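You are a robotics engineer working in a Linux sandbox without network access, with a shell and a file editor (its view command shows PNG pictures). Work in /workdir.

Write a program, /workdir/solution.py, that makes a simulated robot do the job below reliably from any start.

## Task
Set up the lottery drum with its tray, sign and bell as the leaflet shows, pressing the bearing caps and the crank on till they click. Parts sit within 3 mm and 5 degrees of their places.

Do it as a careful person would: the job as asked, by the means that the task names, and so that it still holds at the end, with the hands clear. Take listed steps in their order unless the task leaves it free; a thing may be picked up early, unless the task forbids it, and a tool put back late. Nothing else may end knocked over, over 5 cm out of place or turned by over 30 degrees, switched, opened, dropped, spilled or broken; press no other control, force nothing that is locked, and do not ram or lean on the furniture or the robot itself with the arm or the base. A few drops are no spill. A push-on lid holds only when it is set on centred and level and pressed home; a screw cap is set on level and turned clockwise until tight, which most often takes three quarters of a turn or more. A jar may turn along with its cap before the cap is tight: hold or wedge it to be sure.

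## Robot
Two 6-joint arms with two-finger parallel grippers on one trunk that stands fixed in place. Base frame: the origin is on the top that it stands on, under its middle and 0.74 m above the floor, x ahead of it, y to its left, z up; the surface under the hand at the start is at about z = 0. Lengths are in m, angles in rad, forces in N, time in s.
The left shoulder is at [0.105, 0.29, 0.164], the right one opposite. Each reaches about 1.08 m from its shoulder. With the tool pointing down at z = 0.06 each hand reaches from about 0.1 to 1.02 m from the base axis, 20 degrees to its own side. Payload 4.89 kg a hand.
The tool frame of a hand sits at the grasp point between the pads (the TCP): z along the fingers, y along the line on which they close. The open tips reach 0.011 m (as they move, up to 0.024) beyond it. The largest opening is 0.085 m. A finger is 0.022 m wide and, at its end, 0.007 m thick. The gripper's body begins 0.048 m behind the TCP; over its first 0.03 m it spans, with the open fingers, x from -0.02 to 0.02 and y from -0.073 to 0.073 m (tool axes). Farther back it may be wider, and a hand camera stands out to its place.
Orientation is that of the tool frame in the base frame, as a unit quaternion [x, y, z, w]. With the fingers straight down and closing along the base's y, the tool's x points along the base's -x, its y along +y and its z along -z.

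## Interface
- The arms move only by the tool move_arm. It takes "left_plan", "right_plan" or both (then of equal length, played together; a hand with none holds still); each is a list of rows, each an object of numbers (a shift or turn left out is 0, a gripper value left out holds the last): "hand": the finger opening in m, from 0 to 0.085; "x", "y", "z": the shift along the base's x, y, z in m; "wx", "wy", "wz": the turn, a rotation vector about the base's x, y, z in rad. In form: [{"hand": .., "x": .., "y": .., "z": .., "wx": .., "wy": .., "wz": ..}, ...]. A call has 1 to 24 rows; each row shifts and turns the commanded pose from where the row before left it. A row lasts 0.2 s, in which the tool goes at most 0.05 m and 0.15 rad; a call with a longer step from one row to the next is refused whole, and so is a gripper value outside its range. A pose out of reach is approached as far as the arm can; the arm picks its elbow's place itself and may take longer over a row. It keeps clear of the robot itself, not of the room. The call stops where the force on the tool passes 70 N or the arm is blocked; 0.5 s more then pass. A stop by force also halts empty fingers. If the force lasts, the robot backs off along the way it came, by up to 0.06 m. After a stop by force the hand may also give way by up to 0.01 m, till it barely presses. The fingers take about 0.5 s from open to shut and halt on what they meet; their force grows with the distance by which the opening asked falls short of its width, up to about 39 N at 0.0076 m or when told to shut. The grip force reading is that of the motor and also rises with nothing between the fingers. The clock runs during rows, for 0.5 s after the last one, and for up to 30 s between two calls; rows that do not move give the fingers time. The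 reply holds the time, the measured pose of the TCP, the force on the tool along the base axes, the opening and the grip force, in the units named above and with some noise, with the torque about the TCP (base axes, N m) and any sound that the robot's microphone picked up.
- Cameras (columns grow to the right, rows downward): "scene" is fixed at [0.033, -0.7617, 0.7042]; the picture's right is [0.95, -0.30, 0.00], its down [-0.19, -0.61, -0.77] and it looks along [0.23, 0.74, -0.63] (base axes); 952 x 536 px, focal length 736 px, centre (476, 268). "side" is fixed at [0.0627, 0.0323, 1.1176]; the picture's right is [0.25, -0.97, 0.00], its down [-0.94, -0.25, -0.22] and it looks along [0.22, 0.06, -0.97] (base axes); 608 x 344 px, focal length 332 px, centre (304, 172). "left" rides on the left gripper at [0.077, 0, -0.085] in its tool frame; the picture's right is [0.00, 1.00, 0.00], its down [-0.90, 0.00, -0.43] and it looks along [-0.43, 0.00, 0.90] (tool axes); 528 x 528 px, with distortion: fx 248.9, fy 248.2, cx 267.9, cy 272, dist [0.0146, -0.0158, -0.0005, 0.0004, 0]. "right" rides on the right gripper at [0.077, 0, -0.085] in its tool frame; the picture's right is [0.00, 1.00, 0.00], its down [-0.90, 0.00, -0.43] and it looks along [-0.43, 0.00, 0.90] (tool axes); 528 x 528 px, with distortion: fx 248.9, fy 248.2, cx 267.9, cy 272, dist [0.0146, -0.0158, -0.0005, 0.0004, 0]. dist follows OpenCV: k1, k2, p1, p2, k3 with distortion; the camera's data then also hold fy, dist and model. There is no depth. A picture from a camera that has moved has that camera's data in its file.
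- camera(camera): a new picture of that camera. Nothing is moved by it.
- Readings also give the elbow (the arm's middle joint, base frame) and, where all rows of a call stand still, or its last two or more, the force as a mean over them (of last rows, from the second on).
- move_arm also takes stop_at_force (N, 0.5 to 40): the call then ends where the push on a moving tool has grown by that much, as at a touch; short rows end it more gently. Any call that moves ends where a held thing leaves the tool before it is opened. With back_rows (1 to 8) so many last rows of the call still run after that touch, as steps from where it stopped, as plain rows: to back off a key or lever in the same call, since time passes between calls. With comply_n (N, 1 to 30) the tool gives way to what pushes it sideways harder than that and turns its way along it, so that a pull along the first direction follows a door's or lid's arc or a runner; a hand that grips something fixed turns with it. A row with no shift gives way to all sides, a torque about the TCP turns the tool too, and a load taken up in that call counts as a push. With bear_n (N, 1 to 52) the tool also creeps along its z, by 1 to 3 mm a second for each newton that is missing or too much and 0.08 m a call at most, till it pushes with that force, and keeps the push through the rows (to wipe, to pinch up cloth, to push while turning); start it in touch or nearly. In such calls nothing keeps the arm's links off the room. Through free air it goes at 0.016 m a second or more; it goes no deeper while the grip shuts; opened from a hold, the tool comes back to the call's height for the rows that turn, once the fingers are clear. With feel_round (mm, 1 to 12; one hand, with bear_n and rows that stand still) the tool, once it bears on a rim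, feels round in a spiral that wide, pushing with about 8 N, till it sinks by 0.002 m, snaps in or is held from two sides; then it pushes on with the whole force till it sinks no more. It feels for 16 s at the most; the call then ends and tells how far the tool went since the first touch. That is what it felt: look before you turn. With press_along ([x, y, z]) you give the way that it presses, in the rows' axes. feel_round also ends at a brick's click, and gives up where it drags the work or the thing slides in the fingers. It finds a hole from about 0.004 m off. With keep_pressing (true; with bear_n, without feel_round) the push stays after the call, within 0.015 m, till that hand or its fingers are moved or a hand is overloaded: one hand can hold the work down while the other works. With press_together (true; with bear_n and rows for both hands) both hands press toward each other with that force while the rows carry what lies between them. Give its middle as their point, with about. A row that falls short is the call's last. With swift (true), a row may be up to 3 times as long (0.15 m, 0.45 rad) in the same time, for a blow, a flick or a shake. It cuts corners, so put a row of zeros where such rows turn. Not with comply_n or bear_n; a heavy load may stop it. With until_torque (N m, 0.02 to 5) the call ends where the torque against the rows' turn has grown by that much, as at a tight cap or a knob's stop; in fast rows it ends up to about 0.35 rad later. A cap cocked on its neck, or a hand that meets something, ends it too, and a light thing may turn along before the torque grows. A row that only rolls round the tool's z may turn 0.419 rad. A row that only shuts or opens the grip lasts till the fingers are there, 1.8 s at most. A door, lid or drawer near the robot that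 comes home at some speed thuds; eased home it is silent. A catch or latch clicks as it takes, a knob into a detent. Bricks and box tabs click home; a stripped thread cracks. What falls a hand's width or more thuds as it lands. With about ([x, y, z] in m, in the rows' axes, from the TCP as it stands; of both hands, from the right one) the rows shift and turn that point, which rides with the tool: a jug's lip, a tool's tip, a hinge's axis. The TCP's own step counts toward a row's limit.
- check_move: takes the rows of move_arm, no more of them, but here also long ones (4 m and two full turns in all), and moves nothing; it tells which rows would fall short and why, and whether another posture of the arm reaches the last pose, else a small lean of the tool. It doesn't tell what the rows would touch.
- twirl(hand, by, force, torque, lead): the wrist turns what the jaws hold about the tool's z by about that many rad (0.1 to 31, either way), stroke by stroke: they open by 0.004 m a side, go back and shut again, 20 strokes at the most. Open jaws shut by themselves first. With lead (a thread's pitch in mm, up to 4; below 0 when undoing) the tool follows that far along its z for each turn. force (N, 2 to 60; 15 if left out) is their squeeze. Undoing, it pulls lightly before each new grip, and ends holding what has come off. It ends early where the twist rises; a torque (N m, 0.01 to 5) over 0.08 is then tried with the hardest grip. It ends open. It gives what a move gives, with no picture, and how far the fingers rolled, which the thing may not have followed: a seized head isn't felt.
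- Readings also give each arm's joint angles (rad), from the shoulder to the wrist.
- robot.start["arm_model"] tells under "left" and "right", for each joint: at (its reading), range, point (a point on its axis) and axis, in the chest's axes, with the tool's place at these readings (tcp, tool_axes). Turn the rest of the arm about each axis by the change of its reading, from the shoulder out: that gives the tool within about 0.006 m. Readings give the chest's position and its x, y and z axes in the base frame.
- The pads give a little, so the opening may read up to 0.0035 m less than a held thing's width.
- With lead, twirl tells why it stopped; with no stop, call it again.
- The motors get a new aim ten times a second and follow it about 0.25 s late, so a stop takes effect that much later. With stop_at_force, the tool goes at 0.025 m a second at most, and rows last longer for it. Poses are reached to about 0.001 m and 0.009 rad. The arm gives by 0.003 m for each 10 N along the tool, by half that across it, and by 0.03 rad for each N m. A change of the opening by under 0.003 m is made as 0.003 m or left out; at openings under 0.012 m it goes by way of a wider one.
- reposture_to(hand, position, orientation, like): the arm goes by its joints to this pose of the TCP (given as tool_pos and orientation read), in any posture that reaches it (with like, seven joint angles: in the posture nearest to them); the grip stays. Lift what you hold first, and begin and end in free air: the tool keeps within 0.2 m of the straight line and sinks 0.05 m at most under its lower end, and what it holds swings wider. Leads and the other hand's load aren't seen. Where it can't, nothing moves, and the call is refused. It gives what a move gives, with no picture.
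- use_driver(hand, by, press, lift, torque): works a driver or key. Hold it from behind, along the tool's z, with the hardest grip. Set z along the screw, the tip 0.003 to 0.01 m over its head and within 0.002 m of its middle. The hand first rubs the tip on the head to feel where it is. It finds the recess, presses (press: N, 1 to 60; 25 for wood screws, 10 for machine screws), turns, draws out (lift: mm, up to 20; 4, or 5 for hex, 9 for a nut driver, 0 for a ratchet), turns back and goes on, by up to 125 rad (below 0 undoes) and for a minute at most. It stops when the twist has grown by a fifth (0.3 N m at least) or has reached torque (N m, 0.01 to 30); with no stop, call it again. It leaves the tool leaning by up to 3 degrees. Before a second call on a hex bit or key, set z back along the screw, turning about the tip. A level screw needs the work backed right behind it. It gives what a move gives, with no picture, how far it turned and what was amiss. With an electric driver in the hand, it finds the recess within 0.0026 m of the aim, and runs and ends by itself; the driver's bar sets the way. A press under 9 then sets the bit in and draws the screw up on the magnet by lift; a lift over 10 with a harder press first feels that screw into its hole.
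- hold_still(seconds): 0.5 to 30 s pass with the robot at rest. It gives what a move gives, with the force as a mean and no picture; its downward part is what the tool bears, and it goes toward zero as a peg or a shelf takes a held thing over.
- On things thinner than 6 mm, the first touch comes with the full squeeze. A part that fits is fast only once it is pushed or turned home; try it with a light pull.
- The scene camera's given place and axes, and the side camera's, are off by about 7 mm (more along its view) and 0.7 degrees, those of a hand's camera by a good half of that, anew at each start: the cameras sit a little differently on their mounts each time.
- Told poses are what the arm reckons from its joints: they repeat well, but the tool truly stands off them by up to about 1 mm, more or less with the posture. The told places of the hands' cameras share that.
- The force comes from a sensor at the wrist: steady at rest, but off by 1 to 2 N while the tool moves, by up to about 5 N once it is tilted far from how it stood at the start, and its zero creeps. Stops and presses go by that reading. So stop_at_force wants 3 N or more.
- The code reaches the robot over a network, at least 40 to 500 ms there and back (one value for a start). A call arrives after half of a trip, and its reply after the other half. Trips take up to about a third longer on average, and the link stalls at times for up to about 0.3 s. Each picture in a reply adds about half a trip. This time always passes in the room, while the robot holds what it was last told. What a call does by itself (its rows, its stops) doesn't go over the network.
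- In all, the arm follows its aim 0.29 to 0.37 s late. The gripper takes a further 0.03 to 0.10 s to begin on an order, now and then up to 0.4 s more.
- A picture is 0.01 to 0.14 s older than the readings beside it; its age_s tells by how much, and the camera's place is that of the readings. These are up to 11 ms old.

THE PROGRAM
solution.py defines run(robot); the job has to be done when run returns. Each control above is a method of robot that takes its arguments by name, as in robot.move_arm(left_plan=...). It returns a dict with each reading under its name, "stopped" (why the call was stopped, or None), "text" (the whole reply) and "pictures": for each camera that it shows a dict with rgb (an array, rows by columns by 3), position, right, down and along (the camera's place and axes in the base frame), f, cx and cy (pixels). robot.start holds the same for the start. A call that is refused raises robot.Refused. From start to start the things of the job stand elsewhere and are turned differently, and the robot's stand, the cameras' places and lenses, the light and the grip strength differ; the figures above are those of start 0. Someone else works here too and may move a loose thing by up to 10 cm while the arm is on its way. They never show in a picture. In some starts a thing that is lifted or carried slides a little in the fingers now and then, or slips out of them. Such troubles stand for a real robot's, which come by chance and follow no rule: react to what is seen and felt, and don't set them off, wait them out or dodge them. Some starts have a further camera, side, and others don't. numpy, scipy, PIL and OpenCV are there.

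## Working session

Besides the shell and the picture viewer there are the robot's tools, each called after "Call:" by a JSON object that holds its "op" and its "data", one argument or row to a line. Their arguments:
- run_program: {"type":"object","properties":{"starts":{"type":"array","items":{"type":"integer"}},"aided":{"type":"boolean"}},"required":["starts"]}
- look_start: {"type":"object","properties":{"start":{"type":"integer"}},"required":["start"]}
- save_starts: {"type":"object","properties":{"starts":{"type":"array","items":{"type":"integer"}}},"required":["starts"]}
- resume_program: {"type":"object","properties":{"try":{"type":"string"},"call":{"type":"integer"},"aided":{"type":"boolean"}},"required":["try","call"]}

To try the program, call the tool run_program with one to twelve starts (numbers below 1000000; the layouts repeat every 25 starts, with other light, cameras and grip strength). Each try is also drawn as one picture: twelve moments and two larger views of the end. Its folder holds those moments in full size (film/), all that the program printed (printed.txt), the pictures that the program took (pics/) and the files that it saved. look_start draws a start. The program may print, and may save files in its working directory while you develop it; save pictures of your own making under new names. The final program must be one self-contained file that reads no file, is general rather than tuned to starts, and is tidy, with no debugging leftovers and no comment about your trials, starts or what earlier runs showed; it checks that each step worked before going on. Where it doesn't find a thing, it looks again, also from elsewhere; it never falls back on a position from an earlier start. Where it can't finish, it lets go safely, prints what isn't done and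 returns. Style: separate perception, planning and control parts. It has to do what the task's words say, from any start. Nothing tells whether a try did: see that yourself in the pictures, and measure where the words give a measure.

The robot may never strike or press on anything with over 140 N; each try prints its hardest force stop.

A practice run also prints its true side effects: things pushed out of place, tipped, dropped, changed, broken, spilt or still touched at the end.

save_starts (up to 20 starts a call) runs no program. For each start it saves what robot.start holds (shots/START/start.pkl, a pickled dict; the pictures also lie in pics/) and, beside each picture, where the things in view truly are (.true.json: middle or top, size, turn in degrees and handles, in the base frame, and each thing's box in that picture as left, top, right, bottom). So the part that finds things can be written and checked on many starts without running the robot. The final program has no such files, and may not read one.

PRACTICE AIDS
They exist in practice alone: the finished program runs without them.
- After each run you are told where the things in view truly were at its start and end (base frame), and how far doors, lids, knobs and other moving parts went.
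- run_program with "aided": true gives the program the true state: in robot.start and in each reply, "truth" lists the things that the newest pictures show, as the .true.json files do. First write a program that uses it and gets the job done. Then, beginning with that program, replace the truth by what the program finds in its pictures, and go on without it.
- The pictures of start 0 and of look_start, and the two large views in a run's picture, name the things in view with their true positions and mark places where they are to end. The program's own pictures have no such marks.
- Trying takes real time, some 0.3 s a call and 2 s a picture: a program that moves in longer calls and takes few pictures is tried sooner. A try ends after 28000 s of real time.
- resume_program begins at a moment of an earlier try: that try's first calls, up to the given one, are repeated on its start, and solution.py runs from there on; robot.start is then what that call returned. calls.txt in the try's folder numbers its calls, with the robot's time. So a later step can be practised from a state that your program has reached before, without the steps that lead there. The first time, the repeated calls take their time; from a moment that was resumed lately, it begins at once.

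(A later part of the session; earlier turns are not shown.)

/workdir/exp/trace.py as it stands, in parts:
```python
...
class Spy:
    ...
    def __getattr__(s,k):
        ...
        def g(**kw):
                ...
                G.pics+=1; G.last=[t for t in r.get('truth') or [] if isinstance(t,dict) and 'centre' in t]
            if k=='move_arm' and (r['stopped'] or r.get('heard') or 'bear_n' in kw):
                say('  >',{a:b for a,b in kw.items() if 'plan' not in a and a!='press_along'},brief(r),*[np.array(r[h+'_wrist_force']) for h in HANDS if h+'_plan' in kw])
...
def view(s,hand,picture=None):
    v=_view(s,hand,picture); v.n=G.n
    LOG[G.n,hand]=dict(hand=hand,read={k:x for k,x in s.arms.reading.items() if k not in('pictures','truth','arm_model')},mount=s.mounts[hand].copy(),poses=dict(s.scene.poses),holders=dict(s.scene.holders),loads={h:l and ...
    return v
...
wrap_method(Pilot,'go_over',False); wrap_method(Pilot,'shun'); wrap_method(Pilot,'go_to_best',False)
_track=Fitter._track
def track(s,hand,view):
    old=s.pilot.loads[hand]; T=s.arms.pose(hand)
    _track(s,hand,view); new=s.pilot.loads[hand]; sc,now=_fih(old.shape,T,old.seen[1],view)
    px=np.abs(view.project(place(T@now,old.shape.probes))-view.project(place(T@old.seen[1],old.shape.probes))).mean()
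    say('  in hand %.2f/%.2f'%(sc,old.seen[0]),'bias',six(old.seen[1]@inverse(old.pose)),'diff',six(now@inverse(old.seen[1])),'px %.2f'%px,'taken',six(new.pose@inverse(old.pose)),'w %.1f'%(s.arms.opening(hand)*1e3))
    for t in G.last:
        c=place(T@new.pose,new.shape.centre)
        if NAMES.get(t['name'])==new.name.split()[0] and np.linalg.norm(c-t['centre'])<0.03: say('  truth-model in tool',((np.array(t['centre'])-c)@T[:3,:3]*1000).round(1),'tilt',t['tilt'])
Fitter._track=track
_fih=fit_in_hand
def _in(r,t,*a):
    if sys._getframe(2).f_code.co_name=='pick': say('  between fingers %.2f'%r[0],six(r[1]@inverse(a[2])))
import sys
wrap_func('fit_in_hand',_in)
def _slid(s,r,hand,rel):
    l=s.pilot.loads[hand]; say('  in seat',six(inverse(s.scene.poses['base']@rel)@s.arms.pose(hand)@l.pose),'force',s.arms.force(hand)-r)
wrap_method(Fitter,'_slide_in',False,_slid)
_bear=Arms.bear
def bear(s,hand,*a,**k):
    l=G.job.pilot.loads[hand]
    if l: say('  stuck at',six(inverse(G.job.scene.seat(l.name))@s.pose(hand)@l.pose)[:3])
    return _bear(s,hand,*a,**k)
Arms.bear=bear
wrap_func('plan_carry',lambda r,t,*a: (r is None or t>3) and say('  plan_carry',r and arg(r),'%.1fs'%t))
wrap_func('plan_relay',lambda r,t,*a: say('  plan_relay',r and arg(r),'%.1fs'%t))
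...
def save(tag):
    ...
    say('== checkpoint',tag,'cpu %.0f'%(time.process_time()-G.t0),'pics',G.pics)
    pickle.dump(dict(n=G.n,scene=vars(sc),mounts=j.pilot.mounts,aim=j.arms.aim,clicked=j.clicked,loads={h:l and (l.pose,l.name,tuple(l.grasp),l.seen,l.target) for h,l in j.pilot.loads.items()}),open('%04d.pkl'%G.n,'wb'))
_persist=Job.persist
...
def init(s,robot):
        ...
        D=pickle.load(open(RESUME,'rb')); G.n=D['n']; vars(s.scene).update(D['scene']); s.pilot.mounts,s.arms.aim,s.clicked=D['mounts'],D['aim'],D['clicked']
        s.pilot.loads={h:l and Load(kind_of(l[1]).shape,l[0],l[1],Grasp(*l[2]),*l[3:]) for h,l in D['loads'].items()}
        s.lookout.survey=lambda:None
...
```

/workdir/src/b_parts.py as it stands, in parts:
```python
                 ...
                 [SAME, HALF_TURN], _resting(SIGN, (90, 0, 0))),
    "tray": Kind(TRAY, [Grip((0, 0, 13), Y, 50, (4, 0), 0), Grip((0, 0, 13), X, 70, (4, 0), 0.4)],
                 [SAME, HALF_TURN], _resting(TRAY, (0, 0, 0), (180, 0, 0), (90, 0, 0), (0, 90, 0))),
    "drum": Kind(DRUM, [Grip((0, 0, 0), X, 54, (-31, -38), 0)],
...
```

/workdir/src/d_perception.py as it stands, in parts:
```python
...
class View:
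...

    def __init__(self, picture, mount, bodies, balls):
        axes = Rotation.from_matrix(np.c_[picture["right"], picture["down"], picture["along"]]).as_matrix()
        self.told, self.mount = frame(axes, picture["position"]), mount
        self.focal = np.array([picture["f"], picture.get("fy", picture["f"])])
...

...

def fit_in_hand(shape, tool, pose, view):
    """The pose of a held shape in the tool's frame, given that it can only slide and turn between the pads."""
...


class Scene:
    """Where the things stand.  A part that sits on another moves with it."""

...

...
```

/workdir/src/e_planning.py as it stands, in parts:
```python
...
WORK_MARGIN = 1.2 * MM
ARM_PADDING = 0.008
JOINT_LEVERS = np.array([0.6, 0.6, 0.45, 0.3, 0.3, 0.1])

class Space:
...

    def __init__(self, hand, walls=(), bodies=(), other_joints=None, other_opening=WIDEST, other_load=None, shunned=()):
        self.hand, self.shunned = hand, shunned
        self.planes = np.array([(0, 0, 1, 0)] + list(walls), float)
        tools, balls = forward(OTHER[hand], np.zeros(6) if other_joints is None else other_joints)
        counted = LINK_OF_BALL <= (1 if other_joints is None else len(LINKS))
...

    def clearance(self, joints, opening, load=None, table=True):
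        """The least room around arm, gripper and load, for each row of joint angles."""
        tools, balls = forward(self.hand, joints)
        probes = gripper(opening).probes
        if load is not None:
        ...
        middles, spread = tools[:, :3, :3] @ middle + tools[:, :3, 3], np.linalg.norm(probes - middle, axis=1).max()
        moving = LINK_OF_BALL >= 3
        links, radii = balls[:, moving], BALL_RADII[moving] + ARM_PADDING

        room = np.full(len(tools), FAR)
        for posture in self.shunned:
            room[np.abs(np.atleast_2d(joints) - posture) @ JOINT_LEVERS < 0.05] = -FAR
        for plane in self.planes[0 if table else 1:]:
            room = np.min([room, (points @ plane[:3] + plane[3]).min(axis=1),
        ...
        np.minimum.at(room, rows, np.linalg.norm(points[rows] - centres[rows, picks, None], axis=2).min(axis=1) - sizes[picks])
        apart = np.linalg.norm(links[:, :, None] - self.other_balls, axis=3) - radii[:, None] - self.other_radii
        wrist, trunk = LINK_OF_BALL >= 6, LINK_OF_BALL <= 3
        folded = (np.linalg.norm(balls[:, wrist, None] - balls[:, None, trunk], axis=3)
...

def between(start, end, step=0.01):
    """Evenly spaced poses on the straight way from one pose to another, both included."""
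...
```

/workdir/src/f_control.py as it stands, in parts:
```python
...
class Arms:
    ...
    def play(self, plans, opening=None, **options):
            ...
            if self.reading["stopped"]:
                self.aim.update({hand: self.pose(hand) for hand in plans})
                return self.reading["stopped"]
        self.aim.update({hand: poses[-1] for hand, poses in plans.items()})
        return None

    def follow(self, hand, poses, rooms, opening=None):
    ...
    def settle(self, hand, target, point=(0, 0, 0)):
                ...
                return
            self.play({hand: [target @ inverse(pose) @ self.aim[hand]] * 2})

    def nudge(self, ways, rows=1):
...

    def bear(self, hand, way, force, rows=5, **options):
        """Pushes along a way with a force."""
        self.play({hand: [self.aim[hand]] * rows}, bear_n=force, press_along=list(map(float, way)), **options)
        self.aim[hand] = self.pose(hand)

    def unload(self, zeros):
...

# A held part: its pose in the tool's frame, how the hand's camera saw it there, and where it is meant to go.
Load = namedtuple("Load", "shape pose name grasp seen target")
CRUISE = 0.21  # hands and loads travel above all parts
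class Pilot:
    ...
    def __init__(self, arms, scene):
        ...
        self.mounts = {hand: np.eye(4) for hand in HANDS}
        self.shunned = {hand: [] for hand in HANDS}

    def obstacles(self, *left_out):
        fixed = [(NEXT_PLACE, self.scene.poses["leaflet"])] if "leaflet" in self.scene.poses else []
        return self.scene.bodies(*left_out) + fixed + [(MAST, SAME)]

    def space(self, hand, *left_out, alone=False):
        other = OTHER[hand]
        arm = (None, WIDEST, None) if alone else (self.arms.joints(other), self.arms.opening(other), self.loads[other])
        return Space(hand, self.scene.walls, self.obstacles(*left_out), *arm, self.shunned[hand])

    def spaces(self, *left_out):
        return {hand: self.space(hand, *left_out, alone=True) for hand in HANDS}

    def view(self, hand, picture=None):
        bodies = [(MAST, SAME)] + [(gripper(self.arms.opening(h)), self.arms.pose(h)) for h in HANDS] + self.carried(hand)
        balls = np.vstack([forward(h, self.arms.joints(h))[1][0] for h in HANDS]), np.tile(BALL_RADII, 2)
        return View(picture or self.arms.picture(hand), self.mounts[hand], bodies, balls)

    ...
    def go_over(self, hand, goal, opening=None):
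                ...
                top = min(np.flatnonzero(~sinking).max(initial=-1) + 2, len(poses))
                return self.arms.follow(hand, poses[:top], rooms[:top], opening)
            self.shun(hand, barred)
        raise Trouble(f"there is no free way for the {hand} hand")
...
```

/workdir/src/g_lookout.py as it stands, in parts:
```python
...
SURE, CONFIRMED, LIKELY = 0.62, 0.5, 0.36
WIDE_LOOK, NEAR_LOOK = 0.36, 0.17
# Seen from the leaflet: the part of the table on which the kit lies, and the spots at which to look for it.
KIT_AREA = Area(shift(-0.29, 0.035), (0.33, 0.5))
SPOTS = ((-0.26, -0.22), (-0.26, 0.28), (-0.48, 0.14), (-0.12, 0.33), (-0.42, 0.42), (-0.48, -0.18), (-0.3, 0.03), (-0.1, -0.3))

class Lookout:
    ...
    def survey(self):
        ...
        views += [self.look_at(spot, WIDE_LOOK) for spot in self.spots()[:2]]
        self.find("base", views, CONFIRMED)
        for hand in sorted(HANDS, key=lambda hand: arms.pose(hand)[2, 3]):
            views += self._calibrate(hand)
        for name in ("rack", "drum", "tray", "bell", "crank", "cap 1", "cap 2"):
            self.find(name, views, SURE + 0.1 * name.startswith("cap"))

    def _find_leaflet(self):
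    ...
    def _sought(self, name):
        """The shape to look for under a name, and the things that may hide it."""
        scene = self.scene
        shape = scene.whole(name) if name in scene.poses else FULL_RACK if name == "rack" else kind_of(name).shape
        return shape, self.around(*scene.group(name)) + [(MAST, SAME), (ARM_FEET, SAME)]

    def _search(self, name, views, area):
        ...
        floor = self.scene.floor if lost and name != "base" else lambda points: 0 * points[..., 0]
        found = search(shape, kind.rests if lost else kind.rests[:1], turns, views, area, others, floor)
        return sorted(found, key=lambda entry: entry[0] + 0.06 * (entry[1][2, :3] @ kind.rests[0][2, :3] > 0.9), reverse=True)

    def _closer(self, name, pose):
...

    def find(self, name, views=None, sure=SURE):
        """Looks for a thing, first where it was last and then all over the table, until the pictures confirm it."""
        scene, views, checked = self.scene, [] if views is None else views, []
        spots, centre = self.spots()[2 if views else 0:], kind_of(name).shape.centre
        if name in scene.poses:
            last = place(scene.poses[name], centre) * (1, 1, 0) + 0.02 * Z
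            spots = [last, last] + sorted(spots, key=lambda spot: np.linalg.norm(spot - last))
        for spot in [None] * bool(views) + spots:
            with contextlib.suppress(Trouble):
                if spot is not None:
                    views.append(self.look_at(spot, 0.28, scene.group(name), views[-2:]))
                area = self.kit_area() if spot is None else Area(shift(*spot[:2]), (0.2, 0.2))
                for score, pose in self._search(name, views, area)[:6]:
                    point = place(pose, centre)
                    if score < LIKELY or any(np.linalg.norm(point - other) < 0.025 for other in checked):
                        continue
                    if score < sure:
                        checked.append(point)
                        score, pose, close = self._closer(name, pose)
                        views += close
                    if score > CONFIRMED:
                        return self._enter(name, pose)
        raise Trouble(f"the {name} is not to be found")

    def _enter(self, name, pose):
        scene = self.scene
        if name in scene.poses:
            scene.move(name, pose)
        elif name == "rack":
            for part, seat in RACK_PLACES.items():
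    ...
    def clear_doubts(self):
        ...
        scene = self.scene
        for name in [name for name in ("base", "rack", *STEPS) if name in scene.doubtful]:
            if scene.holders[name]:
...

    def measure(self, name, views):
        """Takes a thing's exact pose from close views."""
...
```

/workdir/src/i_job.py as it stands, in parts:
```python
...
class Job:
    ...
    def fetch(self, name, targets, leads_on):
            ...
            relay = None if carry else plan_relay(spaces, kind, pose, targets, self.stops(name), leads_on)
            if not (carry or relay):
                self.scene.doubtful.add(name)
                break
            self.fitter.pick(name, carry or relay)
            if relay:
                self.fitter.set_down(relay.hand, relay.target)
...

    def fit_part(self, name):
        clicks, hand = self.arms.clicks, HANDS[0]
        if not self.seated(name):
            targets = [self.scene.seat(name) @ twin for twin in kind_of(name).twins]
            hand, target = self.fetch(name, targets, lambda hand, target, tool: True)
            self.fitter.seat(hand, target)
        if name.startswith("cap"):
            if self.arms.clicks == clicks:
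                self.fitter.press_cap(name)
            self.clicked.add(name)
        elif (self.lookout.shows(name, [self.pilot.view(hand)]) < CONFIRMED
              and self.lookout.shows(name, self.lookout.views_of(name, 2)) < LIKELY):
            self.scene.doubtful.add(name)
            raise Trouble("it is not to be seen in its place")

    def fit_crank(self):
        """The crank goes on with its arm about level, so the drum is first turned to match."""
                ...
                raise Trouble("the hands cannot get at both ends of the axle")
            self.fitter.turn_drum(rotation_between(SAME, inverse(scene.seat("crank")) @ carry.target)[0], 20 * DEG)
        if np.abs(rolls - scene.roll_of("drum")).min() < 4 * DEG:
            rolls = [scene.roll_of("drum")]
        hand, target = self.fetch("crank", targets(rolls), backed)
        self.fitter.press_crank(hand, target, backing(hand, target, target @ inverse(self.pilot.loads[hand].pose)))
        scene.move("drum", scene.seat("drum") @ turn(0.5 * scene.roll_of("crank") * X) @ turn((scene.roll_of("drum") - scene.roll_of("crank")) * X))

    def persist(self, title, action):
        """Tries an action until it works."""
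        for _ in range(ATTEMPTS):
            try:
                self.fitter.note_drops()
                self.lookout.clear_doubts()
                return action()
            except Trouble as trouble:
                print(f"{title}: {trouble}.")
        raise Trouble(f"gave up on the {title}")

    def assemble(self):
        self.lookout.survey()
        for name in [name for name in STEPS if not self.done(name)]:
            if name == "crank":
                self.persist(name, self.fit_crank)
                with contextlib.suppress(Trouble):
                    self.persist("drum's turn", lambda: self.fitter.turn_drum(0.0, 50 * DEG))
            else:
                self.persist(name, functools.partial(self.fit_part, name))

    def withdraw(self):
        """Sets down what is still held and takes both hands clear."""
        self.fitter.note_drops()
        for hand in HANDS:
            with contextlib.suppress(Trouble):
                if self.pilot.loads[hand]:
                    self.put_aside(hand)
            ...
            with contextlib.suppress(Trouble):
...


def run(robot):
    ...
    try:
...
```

```bash
cd /workdir && cp -r src src_bak4 && python - <<'EOF'
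import re
def sub(f,a,b,count=1):
    s=open(f).read(); assert s.count(a)>=1,(f,a); 
    if count==1: assert s.count(a)==1,(f,a,s.count(a))
    open(f,'w').write(s.replace(a,b))

# ---- parts
sub('src/b_parts.py','''Kind(TRAY, [Grip((0, 0, 13), Y, 50, (4, 0), 0), Grip((0, 0, 13), X, 70, (4, 0), 0.4)],
''','''Kind(TRAY, [Grip((0, 0, 13), axis, width, depths, cost + extra) for axis, width, cost in ((Y, 50, 0), (X, 70, 0.4))
                        for depths, extra in (((6,), 0), ((3, 0), 0.8))],
''')

# ---- perception
f='src/d_perception.py'
sub(f,'''    def __init__(self, picture, mount, bodies, balls):''','''    def __init__(self, picture, tool, mount, bodies, balls):''')
sub(f,'''self.told, self.mount = frame(axes, picture["position"]), mount''','''self.told, self.tool, self.mount = frame(axes, picture["position"]), tool, mount''')
s=open(f).read(); a=s.index('def fit_in_hand'); b=s.index('class Scene:')
open(f,'w').write(s[:a]+'''def between_pads(shape, pose, view):
    """How well a view shows a shape at about a pose between the fingers of its own hand."""
    return likeness(shape, fit(shape, pose, [view], spread=IN_PADS, axes=view.tool, held=True), [view], held=True)[0]


def slid_in_hand(shape, gripped, views):
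    """A held shape's pose in the tool's frame, given where it was gripped and that it may since have slid down."""
    down, slides = unit(-views[-1].tool[2, :3] * (1, 0, 1)), np.arange(-3, 22, 0.5) * MM
    scores = np.zeros(len(slides))
    for view, (index, slide) in itertools.product(views, enumerate(slides)):
        pose = view.tool @ shift(*slide * down) @ gripped
        edges = Edges(view, shape, pose, (), 4.0, held=True)
        if len(edges.local) > 2:
            pixels_per_mm = edges.slopes(pose, view.tool)[:, :3] @ down * MM
            weights = np.minimum(pixels_per_mm ** 2, 1.0) * np.where(edges.rim, 1.0, 0.2)
            scores[index] += edges.match(pose, 2.5)[1] @ weights / (weights.sum() + 2)
    slide = slides[scores.argmax()]
    return shift(*slide * down) @ gripped if slide > 2.4 * MM else gripped


'''+s[b:])

# ---- planning
f='src/e_planning.py'
sub(f,'''ARM_PADDING = 0.008
''','''ARM_PADDING = 0.004
SHOULDER_ROOM = 0.082
''')
sub(f,'''    def __init__(self, hand, walls=(), bodies=(), other_joints=None, other_opening=WIDEST, other_load=None, shunned=()):
        self.hand, self.shunned = hand, shunned
''','''    def __init__(self, hand, walls=(), bodies=(), other_joints=None, other_opening=WIDEST, other_load=None,
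                 shunned=(), pans=(-np.pi, np.pi)):
        self.hand, self.shunned, self.pans = hand, shunned, pans
''')
sub(f,'''        tools, balls = forward(self.hand, joints)
        probes''','''        joints = np.atleast_2d(joints)
        tools, balls = forward(self.hand, joints)
        probes''')
sub(f,'''        moving = LINK_OF_BALL >= 3
        links, radii = balls[:, moving], BALL_RADII[moving] + ARM_PADDING

        room = np.full(len(tools), FAR)
        for posture in self.shunned:
            room[np.abs(np.atleast_2d(joints) - posture) @ JOINT_LEVERS < 0.05] = -FAR
''','''        moving = np.flatnonzero(LINK_OF_BALL >= 3)[2:]
        links, radii = balls[:, moving], (BALL_RADII + BALL_MARGINS)[moving] + ARM_PADDING

        room = np.where((joints[:, 0] > self.pans[0]) & (joints[:, 0] < self.pans[1]), FAR, -FAR)
        for posture in self.shunned:
            room[np.abs(joints - posture) @ JOINT_LEVERS < 0.05] = -FAR
''')
sub(f,'''        apart = np.linalg.norm(links[:, :, None] - self.other_balls, axis=3) - radii[:, None] - self.other_radii
''','''        apart = (np.linalg.norm(links[:, :, None] - self.other_balls, axis=3)
                 - BALL_RADII[moving, None] - 2 * ARM_PADDING - self.other_radii)
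''')
sub(f,'''def between(start, end, step=0.01):''','''def free_pans(hand, pan, bodies):
    """How far an arm can pan each way from an angle before its low shoulder comes too near one of some things."""
    pans = pan + np.arange(-150, 151) * 0.02
    shoulders = forward(hand, pans[:, None] * np.eye(6)[0])[1][:, LINK_OF_BALL == 2][:, -1]
    points = np.vstack([place(pose, shape.probes) for shape, pose in bodies])
    points = points[np.linalg.norm(points - shoulders.mean(axis=0), axis=1) < UPPER_ARM_SIDE + 1.2 * SHOULDER_ROOM]
    room = np.linalg.norm(shoulders[:, None] - points, axis=2).min(axis=1, initial=1.0)
    barred = pans[room < min(SHOULDER_ROOM, room[150] - 0.5 * MM)]
    return barred[barred < pan].max(initial=-np.pi), barred[barred > pan].min(initial=np.pi)


def between(start, end, step=0.01):''')

# ---- control
f='src/f_control.py'
sub(f,'''                self.aim.update({hand: self.pose(hand) for hand in plans})
                return self.reading["stopped"]
''','''                self.aim.update({hand: self.pose(hand) for hand in plans})
                if "left the tool" in self.reading["stopped"]:
                    raise Trouble("the hand lost its hold")
                return self.reading["stopped"]
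''')
sub(f,'''            self.play({hand: [target @ inverse(pose) @ self.aim[hand]] * 2})
''','''            if self.play({hand: [target @ inverse(pose) @ self.aim[hand]] * 2}):
                raise Trouble(f"the {hand} hand was stopped")
''')
sub(f,'''    def bear(self, hand, way, force, rows=5, **options):
        """Pushes along a way with a force."""
        self.play({hand: [self.aim[hand]] * rows}, bear_n=force, press_along=list(map(float, way)), **options)
        self.aim[hand] = self.pose(hand)
''','''    def bear(self, hand, way, force):
        """Pushes along a way with a force."""
        self.play({hand: [self.aim[hand]] * 5}, bear_n=float(force), press_along=list(map(float, way)))
        self.aim[hand] = self.pose(hand)

    def creep(self, hand, step, zero, stand):
        """Shifts a hand by a step and gives way to what pushes it sideways, while the other hand keeps to its stand."""
        way, push = unit(step), self.force(hand) - zero
        lag = stand[:3, 3] - self.pose(OTHER[hand])[:3, 3]
        self.nudge({hand: step + GIVE * (push - way * (push @ way)), OTHER[hand]: way * (lag @ way)})
''')
sub(f,'''# A held part: its pose in the tool's frame, how the hand's camera saw it there, and where it is meant to go.
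Load = namedtuple("Load", "shape pose name grasp seen target")''','''# A held part: its pose in the tool's frame now and when it was gripped, and where it is meant to go.
Load = namedtuple("Load", "shape pose gripped name grasp target")''')
sub(f,'''        self.shunned = {hand: [] for hand in HANDS}

    def obstacles(self, *left_out):
        fixed = [(NEXT_PLACE, self.scene.poses["leaflet"])] if "leaflet" in self.scene.poses else []
        return self.scene.bodies(*left_out) + fixed + [(MAST, SAME)]

    def space(self, hand, *left_out, alone=False):
        other = OTHER[hand]
        arm = (None, WIDEST, None) if alone else (self.arms.joints(other), self.arms.opening(other), self.loads[other])
        return Space(hand, self.scene.walls, self.obstacles(*left_out), *arm, self.shunned[hand])
''','''        self.shunned = {hand: [] for hand in HANDS}
        # The shoulders swing no farther over the table until it is known where the tall things stand.
        self.least_pans = {hand: min(arms.joints(hand)[0], 0) - 0.03 for hand in HANDS}
        self.leeway = 0.0

    def obstacles(self, *left_out):
        leaflet = self.scene.poses.get("leaflet")
        fixed = [] if leaflet is None else [(NEXT_PLACE, leaflet @ shift(y=-self.leeway))]
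        return self.scene.bodies(*left_out) + fixed + [(MAST, SAME)]

    def space(self, hand, *left_out, alone=False):
        arms, other = self.arms, OTHER[hand]
        arm = (None, WIDEST, None) if alone else (arms.joints(other), arms.opening(other), self.loads[other])
        low, high = free_pans(hand, arms.joints(hand)[0], self.obstacles())
        pans = max(low, self.least_pans.get(hand, low)), high
        return Space(hand, self.scene.walls, self.obstacles(*left_out), *arm, self.shunned[hand], pans)
''')
sub(f,'''View(picture or self.arms.picture(hand), self.mounts[hand], bodies, balls)''','''View(picture or self.arms.picture(hand), self.arms.pose(hand), self.mounts[hand], bodies, balls)''')
sub(f,'''                return self.arms.follow(hand, poses[:top], rooms[:top], opening)
''','''                roomy = np.argmax(rooms[:top] > 8 * MM) if width > self.arms.opening(hand) + MM else 0
                if roomy:
                    self.arms.follow(hand, poses[:roomy + 1], rooms[:roomy + 1])
                return self.arms.follow(hand, poses[roomy:top], rooms[roomy:top], opening)
''')

# ---- lookout
f='src/g_lookout.py'
sub(f,'''        for name in ("rack", "drum", "tray", "bell", "crank", "cap 1", "cap 2"):
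            self.find(name, views, SURE + 0.1 * name.startswith("cap"))
''','''        for name in ("rack", "drum", "bell", "tray", "crank", "cap 1", "cap 2"):
            with contextlib.suppress(Trouble):
                self.find(name, views)
            if name == "bell":
                pilot.least_pans.clear()
''')
sub(f,'''self.find("base", views, CONFIRMED)''','''self.find("base", views, sure=CONFIRMED)''')
sub(f,'''        found = search(shape, kind.rests if lost else kind.rests[:1], turns, views, area, others, floor)
''','''        found = search(shape, kind.rests if lost else kind.rests[:1], turns, views, area, others, floor)
        found = [entry for entry in found if lost or (inverse(self.scene.poses["leaflet"]) @ entry[1])[1, 3] > KIT_EDGE]
''')
sub(f,'''KIT_AREA = Area(shift(-0.29, 0.035), (0.33, 0.5))
''','''KIT_AREA, KIT_EDGE = Area(shift(-0.29, 0.035), (0.33, 0.5)), -0.45
''')
s=open(f).read(); a=s.index('    def find(self'); b=s.index('    def _enter')
open(f,'w').write(s[:a]+'''    def find(self, name, views=None, sure=SURE):
        """Looks for a thing, first where it was last and then all over the table, until the pictures confirm it."""
        scene, views, checked, best = self.scene, [] if views is None else views, [], (CONFIRMED, None)
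        spots, centre = self.spots()[2 if views else 0:], kind_of(name).shape.centre
        plainness = 0.1 * name.startswith("cap")  # many things look a little like a cap
        if name in scene.poses:
            last = place(scene.poses[name], centre) * (1, 1, 0) + 0.02 * Z
            spots = [last, last] + sorted(spots, key=lambda spot: np.linalg.norm(spot - last))
        for spot in [None] * bool(views) + spots:
            with contextlib.suppress(Trouble):
                if spot is not None:
                    views.append(self.look_at(spot, 0.28, scene.group(name), views[-2:]))
                area = self.kit_area() if spot is None else Area(shift(*spot[:2]), (0.2, 0.2))
                found = [(score, pose) for score, pose in self._search(name, views, area) if score > LIKELY]
                for score, pose in found[:4]:
                    if any(np.linalg.norm(place(pose, centre) - point) < 0.025 for point in checked):
                        continue
                    if score < sure + plainness and len(checked) < CLOSER_LOOKS:
                        checked.append(place(pose, centre))
                        score, pose, close = self._closer(name, pose)
                        views += close
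                    best = max(best, (score, pose), key=first)
                    if score > CONFIRMED + 2 * plainness:
                        return self._enter(name, pose)
        if best[1] is None:
            raise Trouble(f"the {name} is not to be found")
        return self._enter(name, best[1])

'''+s[b:])
sub(f,'''WIDE_LOOK, NEAR_LOOK = 0.36, 0.17
''','''WIDE_LOOK, NEAR_LOOK, CLOSER_LOOKS = 0.36, 0.17, 8
''')
sub(f,'''for name in [name for name in ("base", "rack", *STEPS) if name in scene.doubtful]:''','''for name in [name for name in ("base", "rack", *STEPS) if name in scene.doubtful and name in scene.poses]:''')
sub(f,'''    def measure(self, name, views):''','''    def confirm(self, name, views):
        """Makes sure that a part sits in its place; where some views leave a doubt, by two close ones."""
        if self.shows(name, views) < CONFIRMED and self.shows(name, self.views_of(name, 2)) < LIKELY:
            self.scene.doubtful.add(name)
            raise Trouble(f"the {name} is not to be seen in its place")

    def measure(self, name, views):''')
sub(f,'''        scene = self.scene
        views, others = self.views_of("drum", 2), self.around(*scene.group("drum"))
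        self.measure("base", views)
''','''        scene, views = self.scene, self.views_of("drum", 2)
        self.measure("base", views)
''')
EOF
cat > src/h_fitter.py <<'EOF'

STAND_OFF = 0.06
HARDEST_PRESS = 52.0


def _ring(radius, count):
    return [radius * np.array([np.cos(angle), np.sin(angle)]) for angle in np.arange(count) * 2 * np.pi / count]


# Where a part is tried, aside from where its seat is seen: on the base's top, and across the axle.
PECKS = [offset for radius, count in ((1.0, 6), (1.9, 11), (2.9, 12)) for offset in _ring(0, 1) + _ring(radius * MM, count)]
CRANK_PECKS = np.array([(0, 0), (0, 2.5), (2.5, 0), (0, -2.5), (-2.5, 0), (0, 5), (2.5, 2.5), (-2.5, 2.5), (0, 7.5)]) * MM


def in_pads(tool, pose, grasp):
    """A part's pose in the tool's frame once the pads have centred and squared it."""
    error = inverse(pose @ grasp.tool) @ tool
    slide = np.r_[error[:3, 3], Rotation.from_matrix(error[:3, :3]).as_rotvec()] * (1, 0, 1, 0, 1, 0)
    return inverse(grasp.tool @ twist(slide))


class Fitter:
    """The skills of the job: to pick, to set down, to seat, to press and to turn.  Each checks its outcome."""

    def __init__(self, lookout):
        self.lookout, self.pilot, self.arms, self.scene = lookout, lookout.pilot, lookout.arms, lookout.scene

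    def _approach(self, hand, goal, opening=None):
        """Brings a hand down to a pose after a look from above.  Gives that view and one from the pose."""
        self.pilot.go_over(hand, goal, opening)
        views = [self.pilot.view(hand)]
        sunk = self._track(hand, views)
        self.lookout.review(views[0])
        self.pilot.come_down(hand, shift(z=sunk) @ goal)
        views.append(self.pilot.view(hand))
        self._track(hand, views)
        return views

    def _track(self, hand, views):
        """Follows up where a held part is in the fingers.  Tells how much lower it hangs than it did."""
        load = self.pilot.loads[hand]
        if load is None:
            return 0.0
        if self.arms.opening(hand) < 0.4 * load.grasp.width:
            raise Trouble("the hand lost its hold")
        pose = slid_in_hand(load.shape, load.gripped, views)
        self.pilot.loads[hand] = load._replace(pose=pose)
        return (self.arms.pose(hand) @ (load.pose - pose))[2, 3]

    def _leave(self, hand, opening):
        self.arms.set_fingers(hand, opening)
        self.arms.straight(hand, backed_off(self.arms.aim[hand], STAND_OFF), 0.01)

    def pick(self, name, carry):
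        arms, scene, hand, grasp = self.arms, self.scene, carry.hand, carry.grasp
        shape = kind_of(name).shape
        self.pilot.make_way(hand, scene.poses[name] @ grasp.tool)
        views = self._approach(hand, backed_off(scene.poses[name] @ grasp.tool, STAND_OFF), carry.opening)
        self.lookout.measure(name, views[1:])
        tool = scene.poses[name] @ grasp.tool
        try:
            if arms.feel(hand, backed_off(tool, 0.75 * STAND_OFF), 6, 0.005) or arms.feel(hand, tool, 6, 0.005):
                raise Trouble("the fingers met something on the way to it")
            arms.settle(hand, tool)
            held = in_pads(arms.pose(hand), scene.poses[name], grasp)
            if between_pads(shape, scene.poses[name], self.pilot.view(hand)) < 0.3:
                raise Trouble("it is not between the fingers")
            arms.set_fingers(hand, 0)
            if abs(arms.opening(hand) - grasp.width) > 4.5 * MM:
                raise Trouble("the fingers did not shut on it")
        except Trouble:
            scene.doubtful.add(name)
            self._leave(hand, carry.opening)
            raise
        self.pilot.loads[hand] = Load(shape, held, held, name, grasp, carry.target)
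        scene.remove(name)
        if arms.feel(hand, shift(z=0.035) @ arms.aim[hand], 15, 0.005):
            raise Trouble("it did not lift freely")

    def note_drops(self):
        """Gives up the loads that are no longer between the fingers."""
        for hand, load in self.pilot.loads.items():
            if load:
                with contextlib.suppress(Trouble):
                    self.arms.rest(hand)
                if self.arms.opening(hand) < 0.4 * load.grasp.width:
                    print(f"The {load.name} slipped out of the {hand} hand.")
                    self.pilot.loads[hand] = None
                    self.scene.add(load.name, shift(*self.arms.pose(hand)[:2, 3]) @ kind_of(load.name).rests[0])
                    self.scene.doubtful.add(load.name)

    def _let_go(self, hand, pose, holder=None):
        load = self.pilot.loads[hand]
        self.pilot.loads[hand] = None
        self.scene.add(load.name, pose, holder)
        self._leave(hand, release_opening(load.grasp))

    def set_down(self, hand, stop):
        """Sets the held part down on the table."""
        arms, loads = self.arms, self.pilot.loads
        self.pilot.make_way(hand, stop @ inverse(loads[hand].pose))
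        self._approach(hand, shift(z=0.025) @ stop @ inverse(loads[hand].pose))
        tool = stop @ inverse(loads[hand].pose)
        if not arms.feel(hand, shift(z=0.012) @ tool, 4) and not arms.feel(hand, shift(z=-0.012) @ tool, 4, 1.5 * MM):
            raise Trouble("it did not come to rest on the table")
        self._let_go(hand, stop)

    def _tool_for(self, hand, relative, out=0.0):
        """The tool's pose with the held part at a pose on the base, or so far out of it."""
        load = self.pilot.loads[hand]
        return self.scene.poses["base"] @ shift(*out * STEPS[load.name].side) @ relative @ inverse(load.pose)

    def _short_of(self, hand, relative):
        """How far the held part has yet to slide to a pose on the base."""
        load = self.pilot.loads[hand]
        now = inverse(self.scene.poses["base"]) @ self.arms.pose(hand) @ load.pose
        return (now - relative)[:3, 3] @ STEPS[load.name].side

    def _line_up(self, hand, relative, out):
        """Takes the held part straight out so far from a pose on the base, and then exactly before that pose."""
        arms, load, tool = self.arms, self.pilot.loads[hand], self._tool_for(hand, relative, out)
        way = (out - self._short_of(hand, relative)) * self.scene.poses["base"][:3, :3] @ STEPS[load.name].side
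        arms.play({hand: _rows_to(arms.aim[hand], shift(*way) @ arms.aim[hand], 0.005) + [tool] * 2})
        arms.settle(hand, tool, load.pose[:3, 3])

    def _peck(self, hand, relative, out):
        """Lowers the held part toward a pose on the base from so far over it.  Tells how far over it it lands."""
        self._line_up(hand, relative, out)
        landed = self.arms.feel(hand, shift(z=-out - 0.01) @ self.arms.aim[hand], 6, 1.2 * MM)
        return self._short_of(hand, relative) if landed else -np.inf

    def _slide_in(self, hand, relative):
        """Lowers the held part into its seat.  Where it lands on the rim, it is lifted and tried a little aside."""
        entry, landings = STEPS[self.pilot.loads[hand].name].entry, []
        self.arms.feel(hand, self._tool_for(hand, relative, entry + 3 * MM), 5, 0.005)
        out = self._short_of(hand, relative) + 1.5 * MM
        for offset in PECKS:
            landings.append(self._peck(hand, shift(*offset) @ relative, out))
            if not -7 * MM < landings[-1] < entry + 0.015:
                break
            if landings[-1] < np.clip(max(landings) - 0.75 * entry, min(0.3 * entry, 3 * MM), 0.012):
                return
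            out = min(landings) + entry + 2 * MM
        self._line_up(hand, relative, out + 0.012)
        raise Trouble("it did not go into its seat")

    def seat(self, hand, target):
        """Lowers the held part into its place on the base and lets go."""
        name, relative = self.pilot.loads[hand].name, inverse(self.scene.poses["base"]) @ target
        hover = self._tool_for(hand, relative, 0.11 if name == "drum" else STEPS[name].entry + 0.025)
        self.pilot.make_way(hand, self._tool_for(hand, relative))
        self.lookout.measure("base", self._approach(hand, hover))
        self._slide_in(hand, relative)
        self._let_go(hand, self.scene.poses["base"] @ relative, "base")

    def press_cap(self, name):
        """Presses a seated cap down with the shut fingertips, harder and harder, until it clicks."""
        arms, clicks, lift = self.arms, self.arms.clicks, 0.025
        poses, costs = cap_presses(self.scene.seat(name), np.sign(STEPS[name].seat[0, 3]))
        hand, over = self.pilot.go_to_best(HANDS, [shift(z=lift) @ pose for pose in poses], costs, 0.0, 2 * MM)
        touched = arms.feel(hand, shift(z=-lift - 6 * MM) @ over, 5, 2 * MM)
        seated = touched and arms.pose(hand)[2, 3] < over[2, 3] - lift + 4 * MM
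        for force in np.linspace(16, HARDEST_PRESS, 5) if seated else []:
            if arms.clicks == clicks:
                arms.bear(hand, -Z, force)
        arms.nudge({hand: 0.05 * Z}, 5)
        if arms.clicks == clicks:
            self.scene.doubtful.add(name)
            raise Trouble("it did not click" if seated else "it does not sit on its post")

    def _push_on(self, hand, relative, stand):
        """Pushes the held crank along the axle against the other hand, the harder the farther on it is.

        Tells whether it went home; if not, it is drawn off again.
        """
        arms, helper, clicks, entry = self.arms, OTHER[hand], self.arms.clicks, STEPS["crank"].entry
        side, zeros = self.scene.poses["base"][:3, 0], {each: arms.force(each) for each in HANDS}

        def left():
            return self._short_of(hand, relative) + (stand - arms.pose(helper))[:3, 3] @ side

        for _ in range(45):
            push = (arms.force(hand) - zeros[hand]) @ side
            if arms.clicks > clicks or push > np.interp(left(), (4 * MM, 11 * MM), (HARDEST_PRESS, 10)) or left() < -7 * MM:
                break
            arms.creep(hand, -1.3 * MM * side, zeros[hand], stand)
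        home = arms.clicks > clicks or (push > HARDEST_PRESS and left() < 2 * MM)
        arms.unload(zeros)
        for _ in range(0 if home else 16):
            if left() < entry + 2 * MM:
                arms.creep(hand, 2 * MM * side, zeros[hand], stand)
        return home

    def press_crank(self, hand, target, backing):
        """Presses the held crank onto the axle until it clicks, while the other hand backs the axle's far end."""
        arms, scene, helper, entry = self.arms, self.scene, OTHER[hand], STEPS["crank"].entry
        relative, behind = inverse(scene.poses["base"]) @ target, inverse(scene.poses["base"]) @ backing
        self.pilot.make_way(helper, backing)
        views = self._approach(helper, scene.poses["base"] @ shift(-BACKING_GAP) @ behind, 0.0)
        views += self._approach(hand, self._tool_for(hand, relative, entry + 0.008))
        self.lookout.measure("base", views)
        stand = scene.poses["base"] @ behind
        try:
            if arms.feel(helper, stand, 4, 2 * MM):
                raise Trouble("the hand behind the axle met something")
            for offset in CRANK_PECKS:
                arms.settle(helper, stand)
                self._line_up(hand, shift(0, *offset) @ relative, entry + 4 * MM)
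                if self._push_on(hand, relative, stand):
                    break
            else:
                self._line_up(hand, relative, entry + 0.008)
                raise Trouble("it did not click")
        finally:
            arms.nudge({helper: -BACKING_GAP * scene.poses["base"][:3, 0]}, 2)
        self._let_go(hand, scene.poses["base"] @ relative, "drum")

    def turn_drum(self, goal, span, tolerance):
        """Turns the mounted drum by its faces to an angle, from within a span of where it was."""
        arms, scene, opening = self.arms, self.scene, DRUM_GRIP.width * MM + RELEASE_GAP
        for _ in range(5):
            missing = wrap(goal - self.lookout.drum_roll(span))
            if abs(missing) < tolerance:
                return
            stroke = plan_stroke(self.pilot.spaces(*scene.group("drum")), scene.seat("drum"), missing)
            if stroke is None:
                return
            hand, span = stroke.hand, 45 * DEG if "crank" in scene.group("drum") else 20 * DEG
            self.pilot.make_way(hand, *stroke.poses[::6])
            self._approach(hand, backed_off(stroke.poses[0], 0.05), opening)
            try:
                if not arms.feel(hand, stroke.poses[0], 5, 0.005):
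                    arms.settle(hand, stroke.poses[0])
                    arms.set_fingers(hand, 0)
                    start = arms.pose(hand)
                    arms.play({hand: stroke.poses[1:]}, stop_at_force=20)
                    scene.move("drum", arms.pose(hand) @ inverse(start) @ scene.poses["drum"])
            finally:
                self._leave(hand, opening)
EOF
python - <<'EOF'
def sub(f,a,b):
    s=open(f).read(); assert s.count(a)==1,(f,a,s.count(a)); open(f,'w').write(s.replace(a,b))
f='/workdir/src/i_job.py'
sub(f,'''            if not (carry or relay):
                self.scene.doubtful.add(name)
                break
''','''            if not (carry or relay):
                self.scene.doubtful.add(name)
                self.pilot.leeway += 0.03
                break
''')
s=open(f).read(); a=s.index('    def fit_part'); b=s.index('    def fit_crank')
open(f,'w').write(s[:a]+'''    def fit_part(self, name):
        clicks = self.arms.clicks
        if not self.seated(name):
            targets = [self.scene.seat(name) @ twin for twin in kind_of(name).twins]
            hand, target = self.fetch(name, targets, lambda hand, target, tool: True)
            self.fitter.seat(hand, target)
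            if not name.startswith("cap"):
                self.lookout.confirm(name, [self.pilot.view(hand)])
        if name.startswith("cap"):
            if self.arms.clicks == clicks:
                self.fitter.press_cap(name)
            self.clicked.add(name)

'''+s[b:])
sub(f,'''@ carry.target)[0], 20 * DEG)
        if np.abs(rolls - scene.roll_of("drum")).min() < 4 * DEG:
            rolls = [scene.roll_of("drum")]
''','''@ carry.target)[0], 20 * DEG, 7 * DEG)
        if np.abs(rolls - scene.roll_of("drum")).min() < 10 * DEG:
            rolls = [scene.roll_of("drum")]
''')
sub(f,'''        scene.move("drum", scene.seat("drum") @ turn(0.5 * scene.roll_of("crank") * X) @ turn((scene.roll_of("drum") - scene.roll_of("crank")) * X))
''','''        swing = -0.5 * scene.roll_of("crank")  # the crank's weight turns the drum part of the way back
        scene.move("drum", scene.poses["drum"] @ turn(swing * X))

    def level_drum(self):
        """Turns the drum until its hatch is on top, as the leaflet shows it, and sees that the crank is on."""
        self.fitter.turn_drum(0.0, 50 * DEG, 2.5 * DEG)
        self.lookout.confirm("crank", [self.pilot.view(hand) for hand in HANDS])

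    def inspect(self):
        """Looks whether the loose parts still sit in their places."""
        views = self.lookout.views_of("base", 2)
        self.lookout.measure("base", views)
        for name in ("tray", "sign", "bell"):
            if self.seated(name):
                self.lookout.confirm(name, views)
        self.fitter.turn_drum(0.0, 20 * DEG, 3.5 * DEG)
''')
s=open(f).read(); a=s.index('    def persist'); b=s.index('    def withdraw')
open(f,'w').write(s[:a]+'''    def persist(self, title, action):
        """Tries an action until it works.  A part that will not go to its place is set down and gripped anew."""
        for attempt in range(ATTEMPTS):
            try:
                self.fitter.note_drops()
                self.lookout.clear_doubts()
                if attempt % 3 == 2 and self.holder(title):
                    self.put_aside(self.holder(title))
                return action()
            except Trouble as trouble:
                print(f"{title}: {trouble}.")
        raise Trouble(f"gave up on the {title}")

    def do_step(self, name):
        source = "rack" if name in RACK_PLACES else name
        if source not in self.scene.poses and not self.holder(name):
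            self.lookout.find(source)
        if name != "crank":
            self.fit_part(name)
        elif not self.seated(name):
            self.fit_crank()
        if name == "crank":
            self.level_drum()

    def assemble(self):
        self.lookout.survey()
        for _ in range(3):
            for name in STEPS:
                if not self.done(name):
                    self.persist(name, functools.partial(self.do_step, name))
            self.persist("last look", self.inspect)
            if all(map(self.done, STEPS)):
                return

'''+s[b:])
EOF
sed -i 's/v=View(l\[.pic.\],mounts\[h\]/v=View(l["pic"],tool,mounts[h]/' tmp/pdev.py; grep -n "View(" tmp/*.py | head; ls shots; grep -ln "Mock" tmp/*.py
```

```text
tmp/pdev.py:11:    v=View(l["pic"],tool,mounts[h],bodies,(np.vstack(C),np.tile(BALL_RADII,2))); v.tag=l['tag']; v.hand=h; v.rgb=l['pic']['rgb']; v.tool=tool
0
1
10
11
2
3
4
5
6
7
8
9
tmp/mock.py
tmp/t3.py
tmp/t3b.py
```

```bash
cd /workdir && python - <<'EOF'
def sub(f,a,b):
    s=open(f).read(); assert s.count(a)==1,(f,a,s.count(a)); open(f,'w').write(s.replace(a,b))
sub('src/h_fitter.py','''            if arms.feel(helper, stand, 4, 2 * MM):
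                raise Trouble("the hand behind the axle met something")
''','''            if arms.feel(helper, stand, 4, 2 * MM):
                if gap(stand, arms.pose(helper))[0] > 3 * MM:
                    raise Trouble("the hand behind the axle met something")
                stand = arms.pose(helper)
''')
sub('src/i_job.py','''        raise Trouble(f"gave up on the {title}")
''','''        if not self.done(title):
            raise Trouble(f"gave up on the {title}")
''')
f='exp/trace.py'
s=open(f).read()
s=s.replace("loads={h:l and (l.name,l.pose,l.seen) for h,l in s.loads.items()}","loads={h:l and (l.name,l.pose,l.gripped,tuple(l.grasp),l.target) for h,l in s.loads.items()}")
a=s.index('_track=Fitter._track'); b=s.index("wrap_func('plan_carry'")
s=s[:a]+'''_track=Fitter._track
def track(s,hand,views):
    t=time.process_time(); r=_track(s,hand,views); new=s.pilot.loads[hand]; T=s.arms.pose(hand)
    if new:
        c=place(T@new.pose,new.shape.centre)
        tr=[(((np.array(t['centre'])-c)*1000).round(1),t['tilt']) for t in G.last if NAMES.get(t['name'])==new.name.split()[0] and np.linalg.norm(c-t['centre'])<0.04]
        say('  slid',six(new.pose@inverse(new.gripped))[:3],'w %.1f'%(s.arms.opening(hand)*1e3),'truth-model',*tr,'%.1fs'%(time.process_time()-t))
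    return r
Fitter._track=track
wrap_func('between_pads',lambda r,t,*a: say('  between fingers %.2f'%r))
def inseat(s,hand):
    l=s.pilot.loads[hand]; return (place(inverse(s.scene.poses['base'])@s.arms.pose(hand)@l.pose,(0,0,0))-STEPS[l.name].seat[:3,3])*1000
def _pecked(s,r,hand,rel,out):
    l=s.pilot.loads[hand]; say('  peck',((rel-STEPS[l.name].seat)[:2,3]*1000).round(1),'-> %.1f'%(r*1000),inseat(s,hand).round(1)[:2],'F',(s.arms.force(hand)@s.scene.poses['base'][:3,:3]).round(1))
wrap_method(Fitter,'_peck',False,_pecked)
wrap_method(Fitter,'_slide_in',False)
wrap_method(Fitter,'_push_on',False,lambda s,r,*a: say('  home',r))
def _crept(s,r,hand,step,zero,stand):
    B=G.job.scene.poses['base'][:3,:3]
    say('  crept %.1f'%(step@B[:,0]*1000),inseat(G.job.fitter,hand).round(1),'F',((s.force(hand)-zero)@B).round(1),'helper',((s.pose(OTHER[hand])-stand)[:3,3]@B*1000).round(1),'w %.1f'%(s.opening(hand)*1e3))
wrap_method(Arms,'creep',False,_crept)
'''+s[b:]
s=s.replace("loads={h:l and (l.pose,l.name,tuple(l.grasp),l.seen,l.target) for h,l in j.pilot.loads.items()}","loads={h:l and (l.name,l.pose,l.gripped,tuple(l.grasp),l.target) for h,l in j.pilot.loads.items()}")
s=s.replace("{h:l and Load(kind_of(l[1]).shape,l[0],l[1],Grasp(*l[2]),*l[3:]) for h,l in D['loads'].items()}","{h:l and Load(kind_of(l[0]).shape,l[1],l[2],l[0],Grasp(*l[3]),l[4]) for h,l in D['loads'].items()}; s.pilot.least_pans.clear()")
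s=s.replace("if k=='move_arm' and (r['stopped'] or","if k=='move_arm' and (r['stopped'] and not(kw.get('stop_at_force')==6 and 'as much as was asked' in r['stopped'] and len(kw.get('left_plan') or kw['right_plan'])>13) or")
open(f,'w').write(s)
open('exp/scan.py','w').write('''_slide=Fitter._slide_in
def slide(s,hand,rel):
    name=s.pilot.loads[hand].name; entry=STEPS[name].entry
    if name not in G.scanned and name!='post 2':
        G.scanned.add(name)
        s.arms.feel(hand,s._tool_for(hand,rel,entry+3*MM),5,0.005); out=s._short_of(hand,rel)+1.5*MM
        k=2 if name in('drum','bell') else 1
        for axis in (X,Y):
            for d in (-2.4,-1.6,-0.8,0,0.8,1.6,2.4):
                if name=='drum' and axis is X and abs(d)>1.7: continue
                s._peck(hand,shift(*axis*d*MM*(1 if name=='drum' and axis is X else k))@rel,out)
        s._line_up(hand,rel,entry+5*MM)
    return _slide(s,hand,rel)
G.scanned=set()
Fitter._slide_in=slide
''')
EOF
cat tmp/t3b.py | head -50; ls tmp/*.py | tr '\n' ' '; sed -n 1,40p tmp/t32.py
```

```text
exec(open('/workdir/solution.py').read()); exec(open('/workdir/tmp/mock.py').read())
import os; os.chdir('/tmp'); np.set_printoptions(precision=2,suppress=True,linewidth=200)
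pr=plan_route
def plan_route(space,a,b,w,load=None,lowest=0):
    r=pr(space,a,b,w,load,lowest)
    if r is None:
        print(space.hand,a,b,forward(space.hand,[a,b])[0][:,:3,3].ravel())
        for q in(a,b): print("   rise",np.round(1000*_rise(space,q,w,None)[2])[::2])
    return r
for n in range(12): m=Mock(n); t=time.time(); run(m); print("start",n,time.time()-t)
tmp/cal.py tmp/cal2.py tmp/col.py tmp/collect.py tmp/dev.py tmp/dev2.py tmp/explib.py tmp/explib2.py tmp/grid.py tmp/keepout.py tmp/m1.py tmp/m2.py tmp/m3.py tmp/mock.py tmp/mont.py tmp/pdev.py tmp/rdev.py tmp/t1.py tmp/t10.py tmp/t11.py tmp/t12.py tmp/t13.py tmp/t14.py tmp/t15.py tmp/t16.py tmp/t17.py tmp/t2.py tmp/t20.py tmp/t21.py tmp/t22.py tmp/t23.py tmp/t24.py tmp/t3.py tmp/t30.py tmp/t31.py tmp/t32.py tmp/t3b.py tmp/t4.py tmp/t40.py tmp/t41.py tmp/t42.py tmp/t43.py tmp/t44.py tmp/t5.py tmp/t6.py tmp/t7.py tmp/t8.py tmp/t9.py tmp/truth.py tmp/truth0.py exec(open('/workdir/tmp/rdev.py').read())
for s in range(12):
    st=pickle.load(open(f'/workdir/shots/{s}/start.pkl','rb')); D=pickle.load(open(f'/workdir/runs/006_start{s+25}/data.pkl','rb'))
    T=[(NAMES[t['name']],)+true_pose(t) for t in D['truth']]
    print(s,'leaflet',[(p[:2,3].round(2),round(heading(p)/DEG)) for n,sh,p in T if n=='leaflet'],'base',[(p[:2,3].round(2),round(heading(p)/DEG)) for n,sh,p in T if n=='base'])
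    st2=pickle.load(open(f'/workdir/shots/{s+25}/start.pkl','rb')) if os.path.exists(f'/workdir/shots/{s+25}') else st
    for h in HANDS:
        pans=np.arange(-1.5,1.6,.05); q=np.array([[p,0,1.5,1.5,1.57,0] for p in pans]); B=forward(h,q)[1][:,LINK_OF_BALL<=3]
        out=[]
        for n,sh,p in T:
            pts=place(p,sh.probes); d=np.linalg.norm(B[:,7:,None]-pts,axis=3).min(axis=(1,2))-0.085
            if d.min()<0.02: out.append('%s %.3f pan %.2f..%.2f'%(n,d.min(),pans[d<0.02].min(),pans[d<0.02].max()))
        print('    ',h,'pan0 %.2f/%.2f'%(st[h+'_joint angles'][0],st2[h+'_joint angles'][0]),np.round(st[h+'_tool_pos'],2),out)
```

```bash
cd /workdir && wc -l tmp/t2?.py tmp/t3?.py tmp/m?.py; cat tmp/t21.py | head -70
```

```text
   8 tmp/t20.py
   9 tmp/t21.py
  14 tmp/t22.py
  13 tmp/t23.py
  13 tmp/t24.py
   9 tmp/t30.py
  10 tmp/t31.py
  13 tmp/t32.py
  10 tmp/t3b.py
  17 tmp/m1.py
  16 tmp/m2.py
  17 tmp/m3.py
 149 total
exec(open('/workdir/tmp/pdev.py').read())
R={}
for s in range(25,37):
    D=pickle.load(open(f'/workdir/runs/006_start{s}/data.pkl','rb'))
    T=[(NAMES[t['name']],)+true_pose(t) for t in D['truth']]
    L=[t[2] for t in T if t[0]=='leaflet'][0]; r=D['log'][0]['read']
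    print(s,'leaflet',L[:2,3],round(heading(L)/DEG,1),'origin in L',inverse(L)[:2,3],'hands',np.array(r['left_tool_pos']),np.array(r['right_tool_pos']),'caps',[t[2][:2,3] for t in T if t[0]=='cap'])
    for t in T: R.setdefault(t[0],[]).append(np.r_[(inverse(L)@t[2])[:2,3],t[2][:2,3]])
for k,v in R.items(): print(k,np.min(v,0),np.max(v,0))
```

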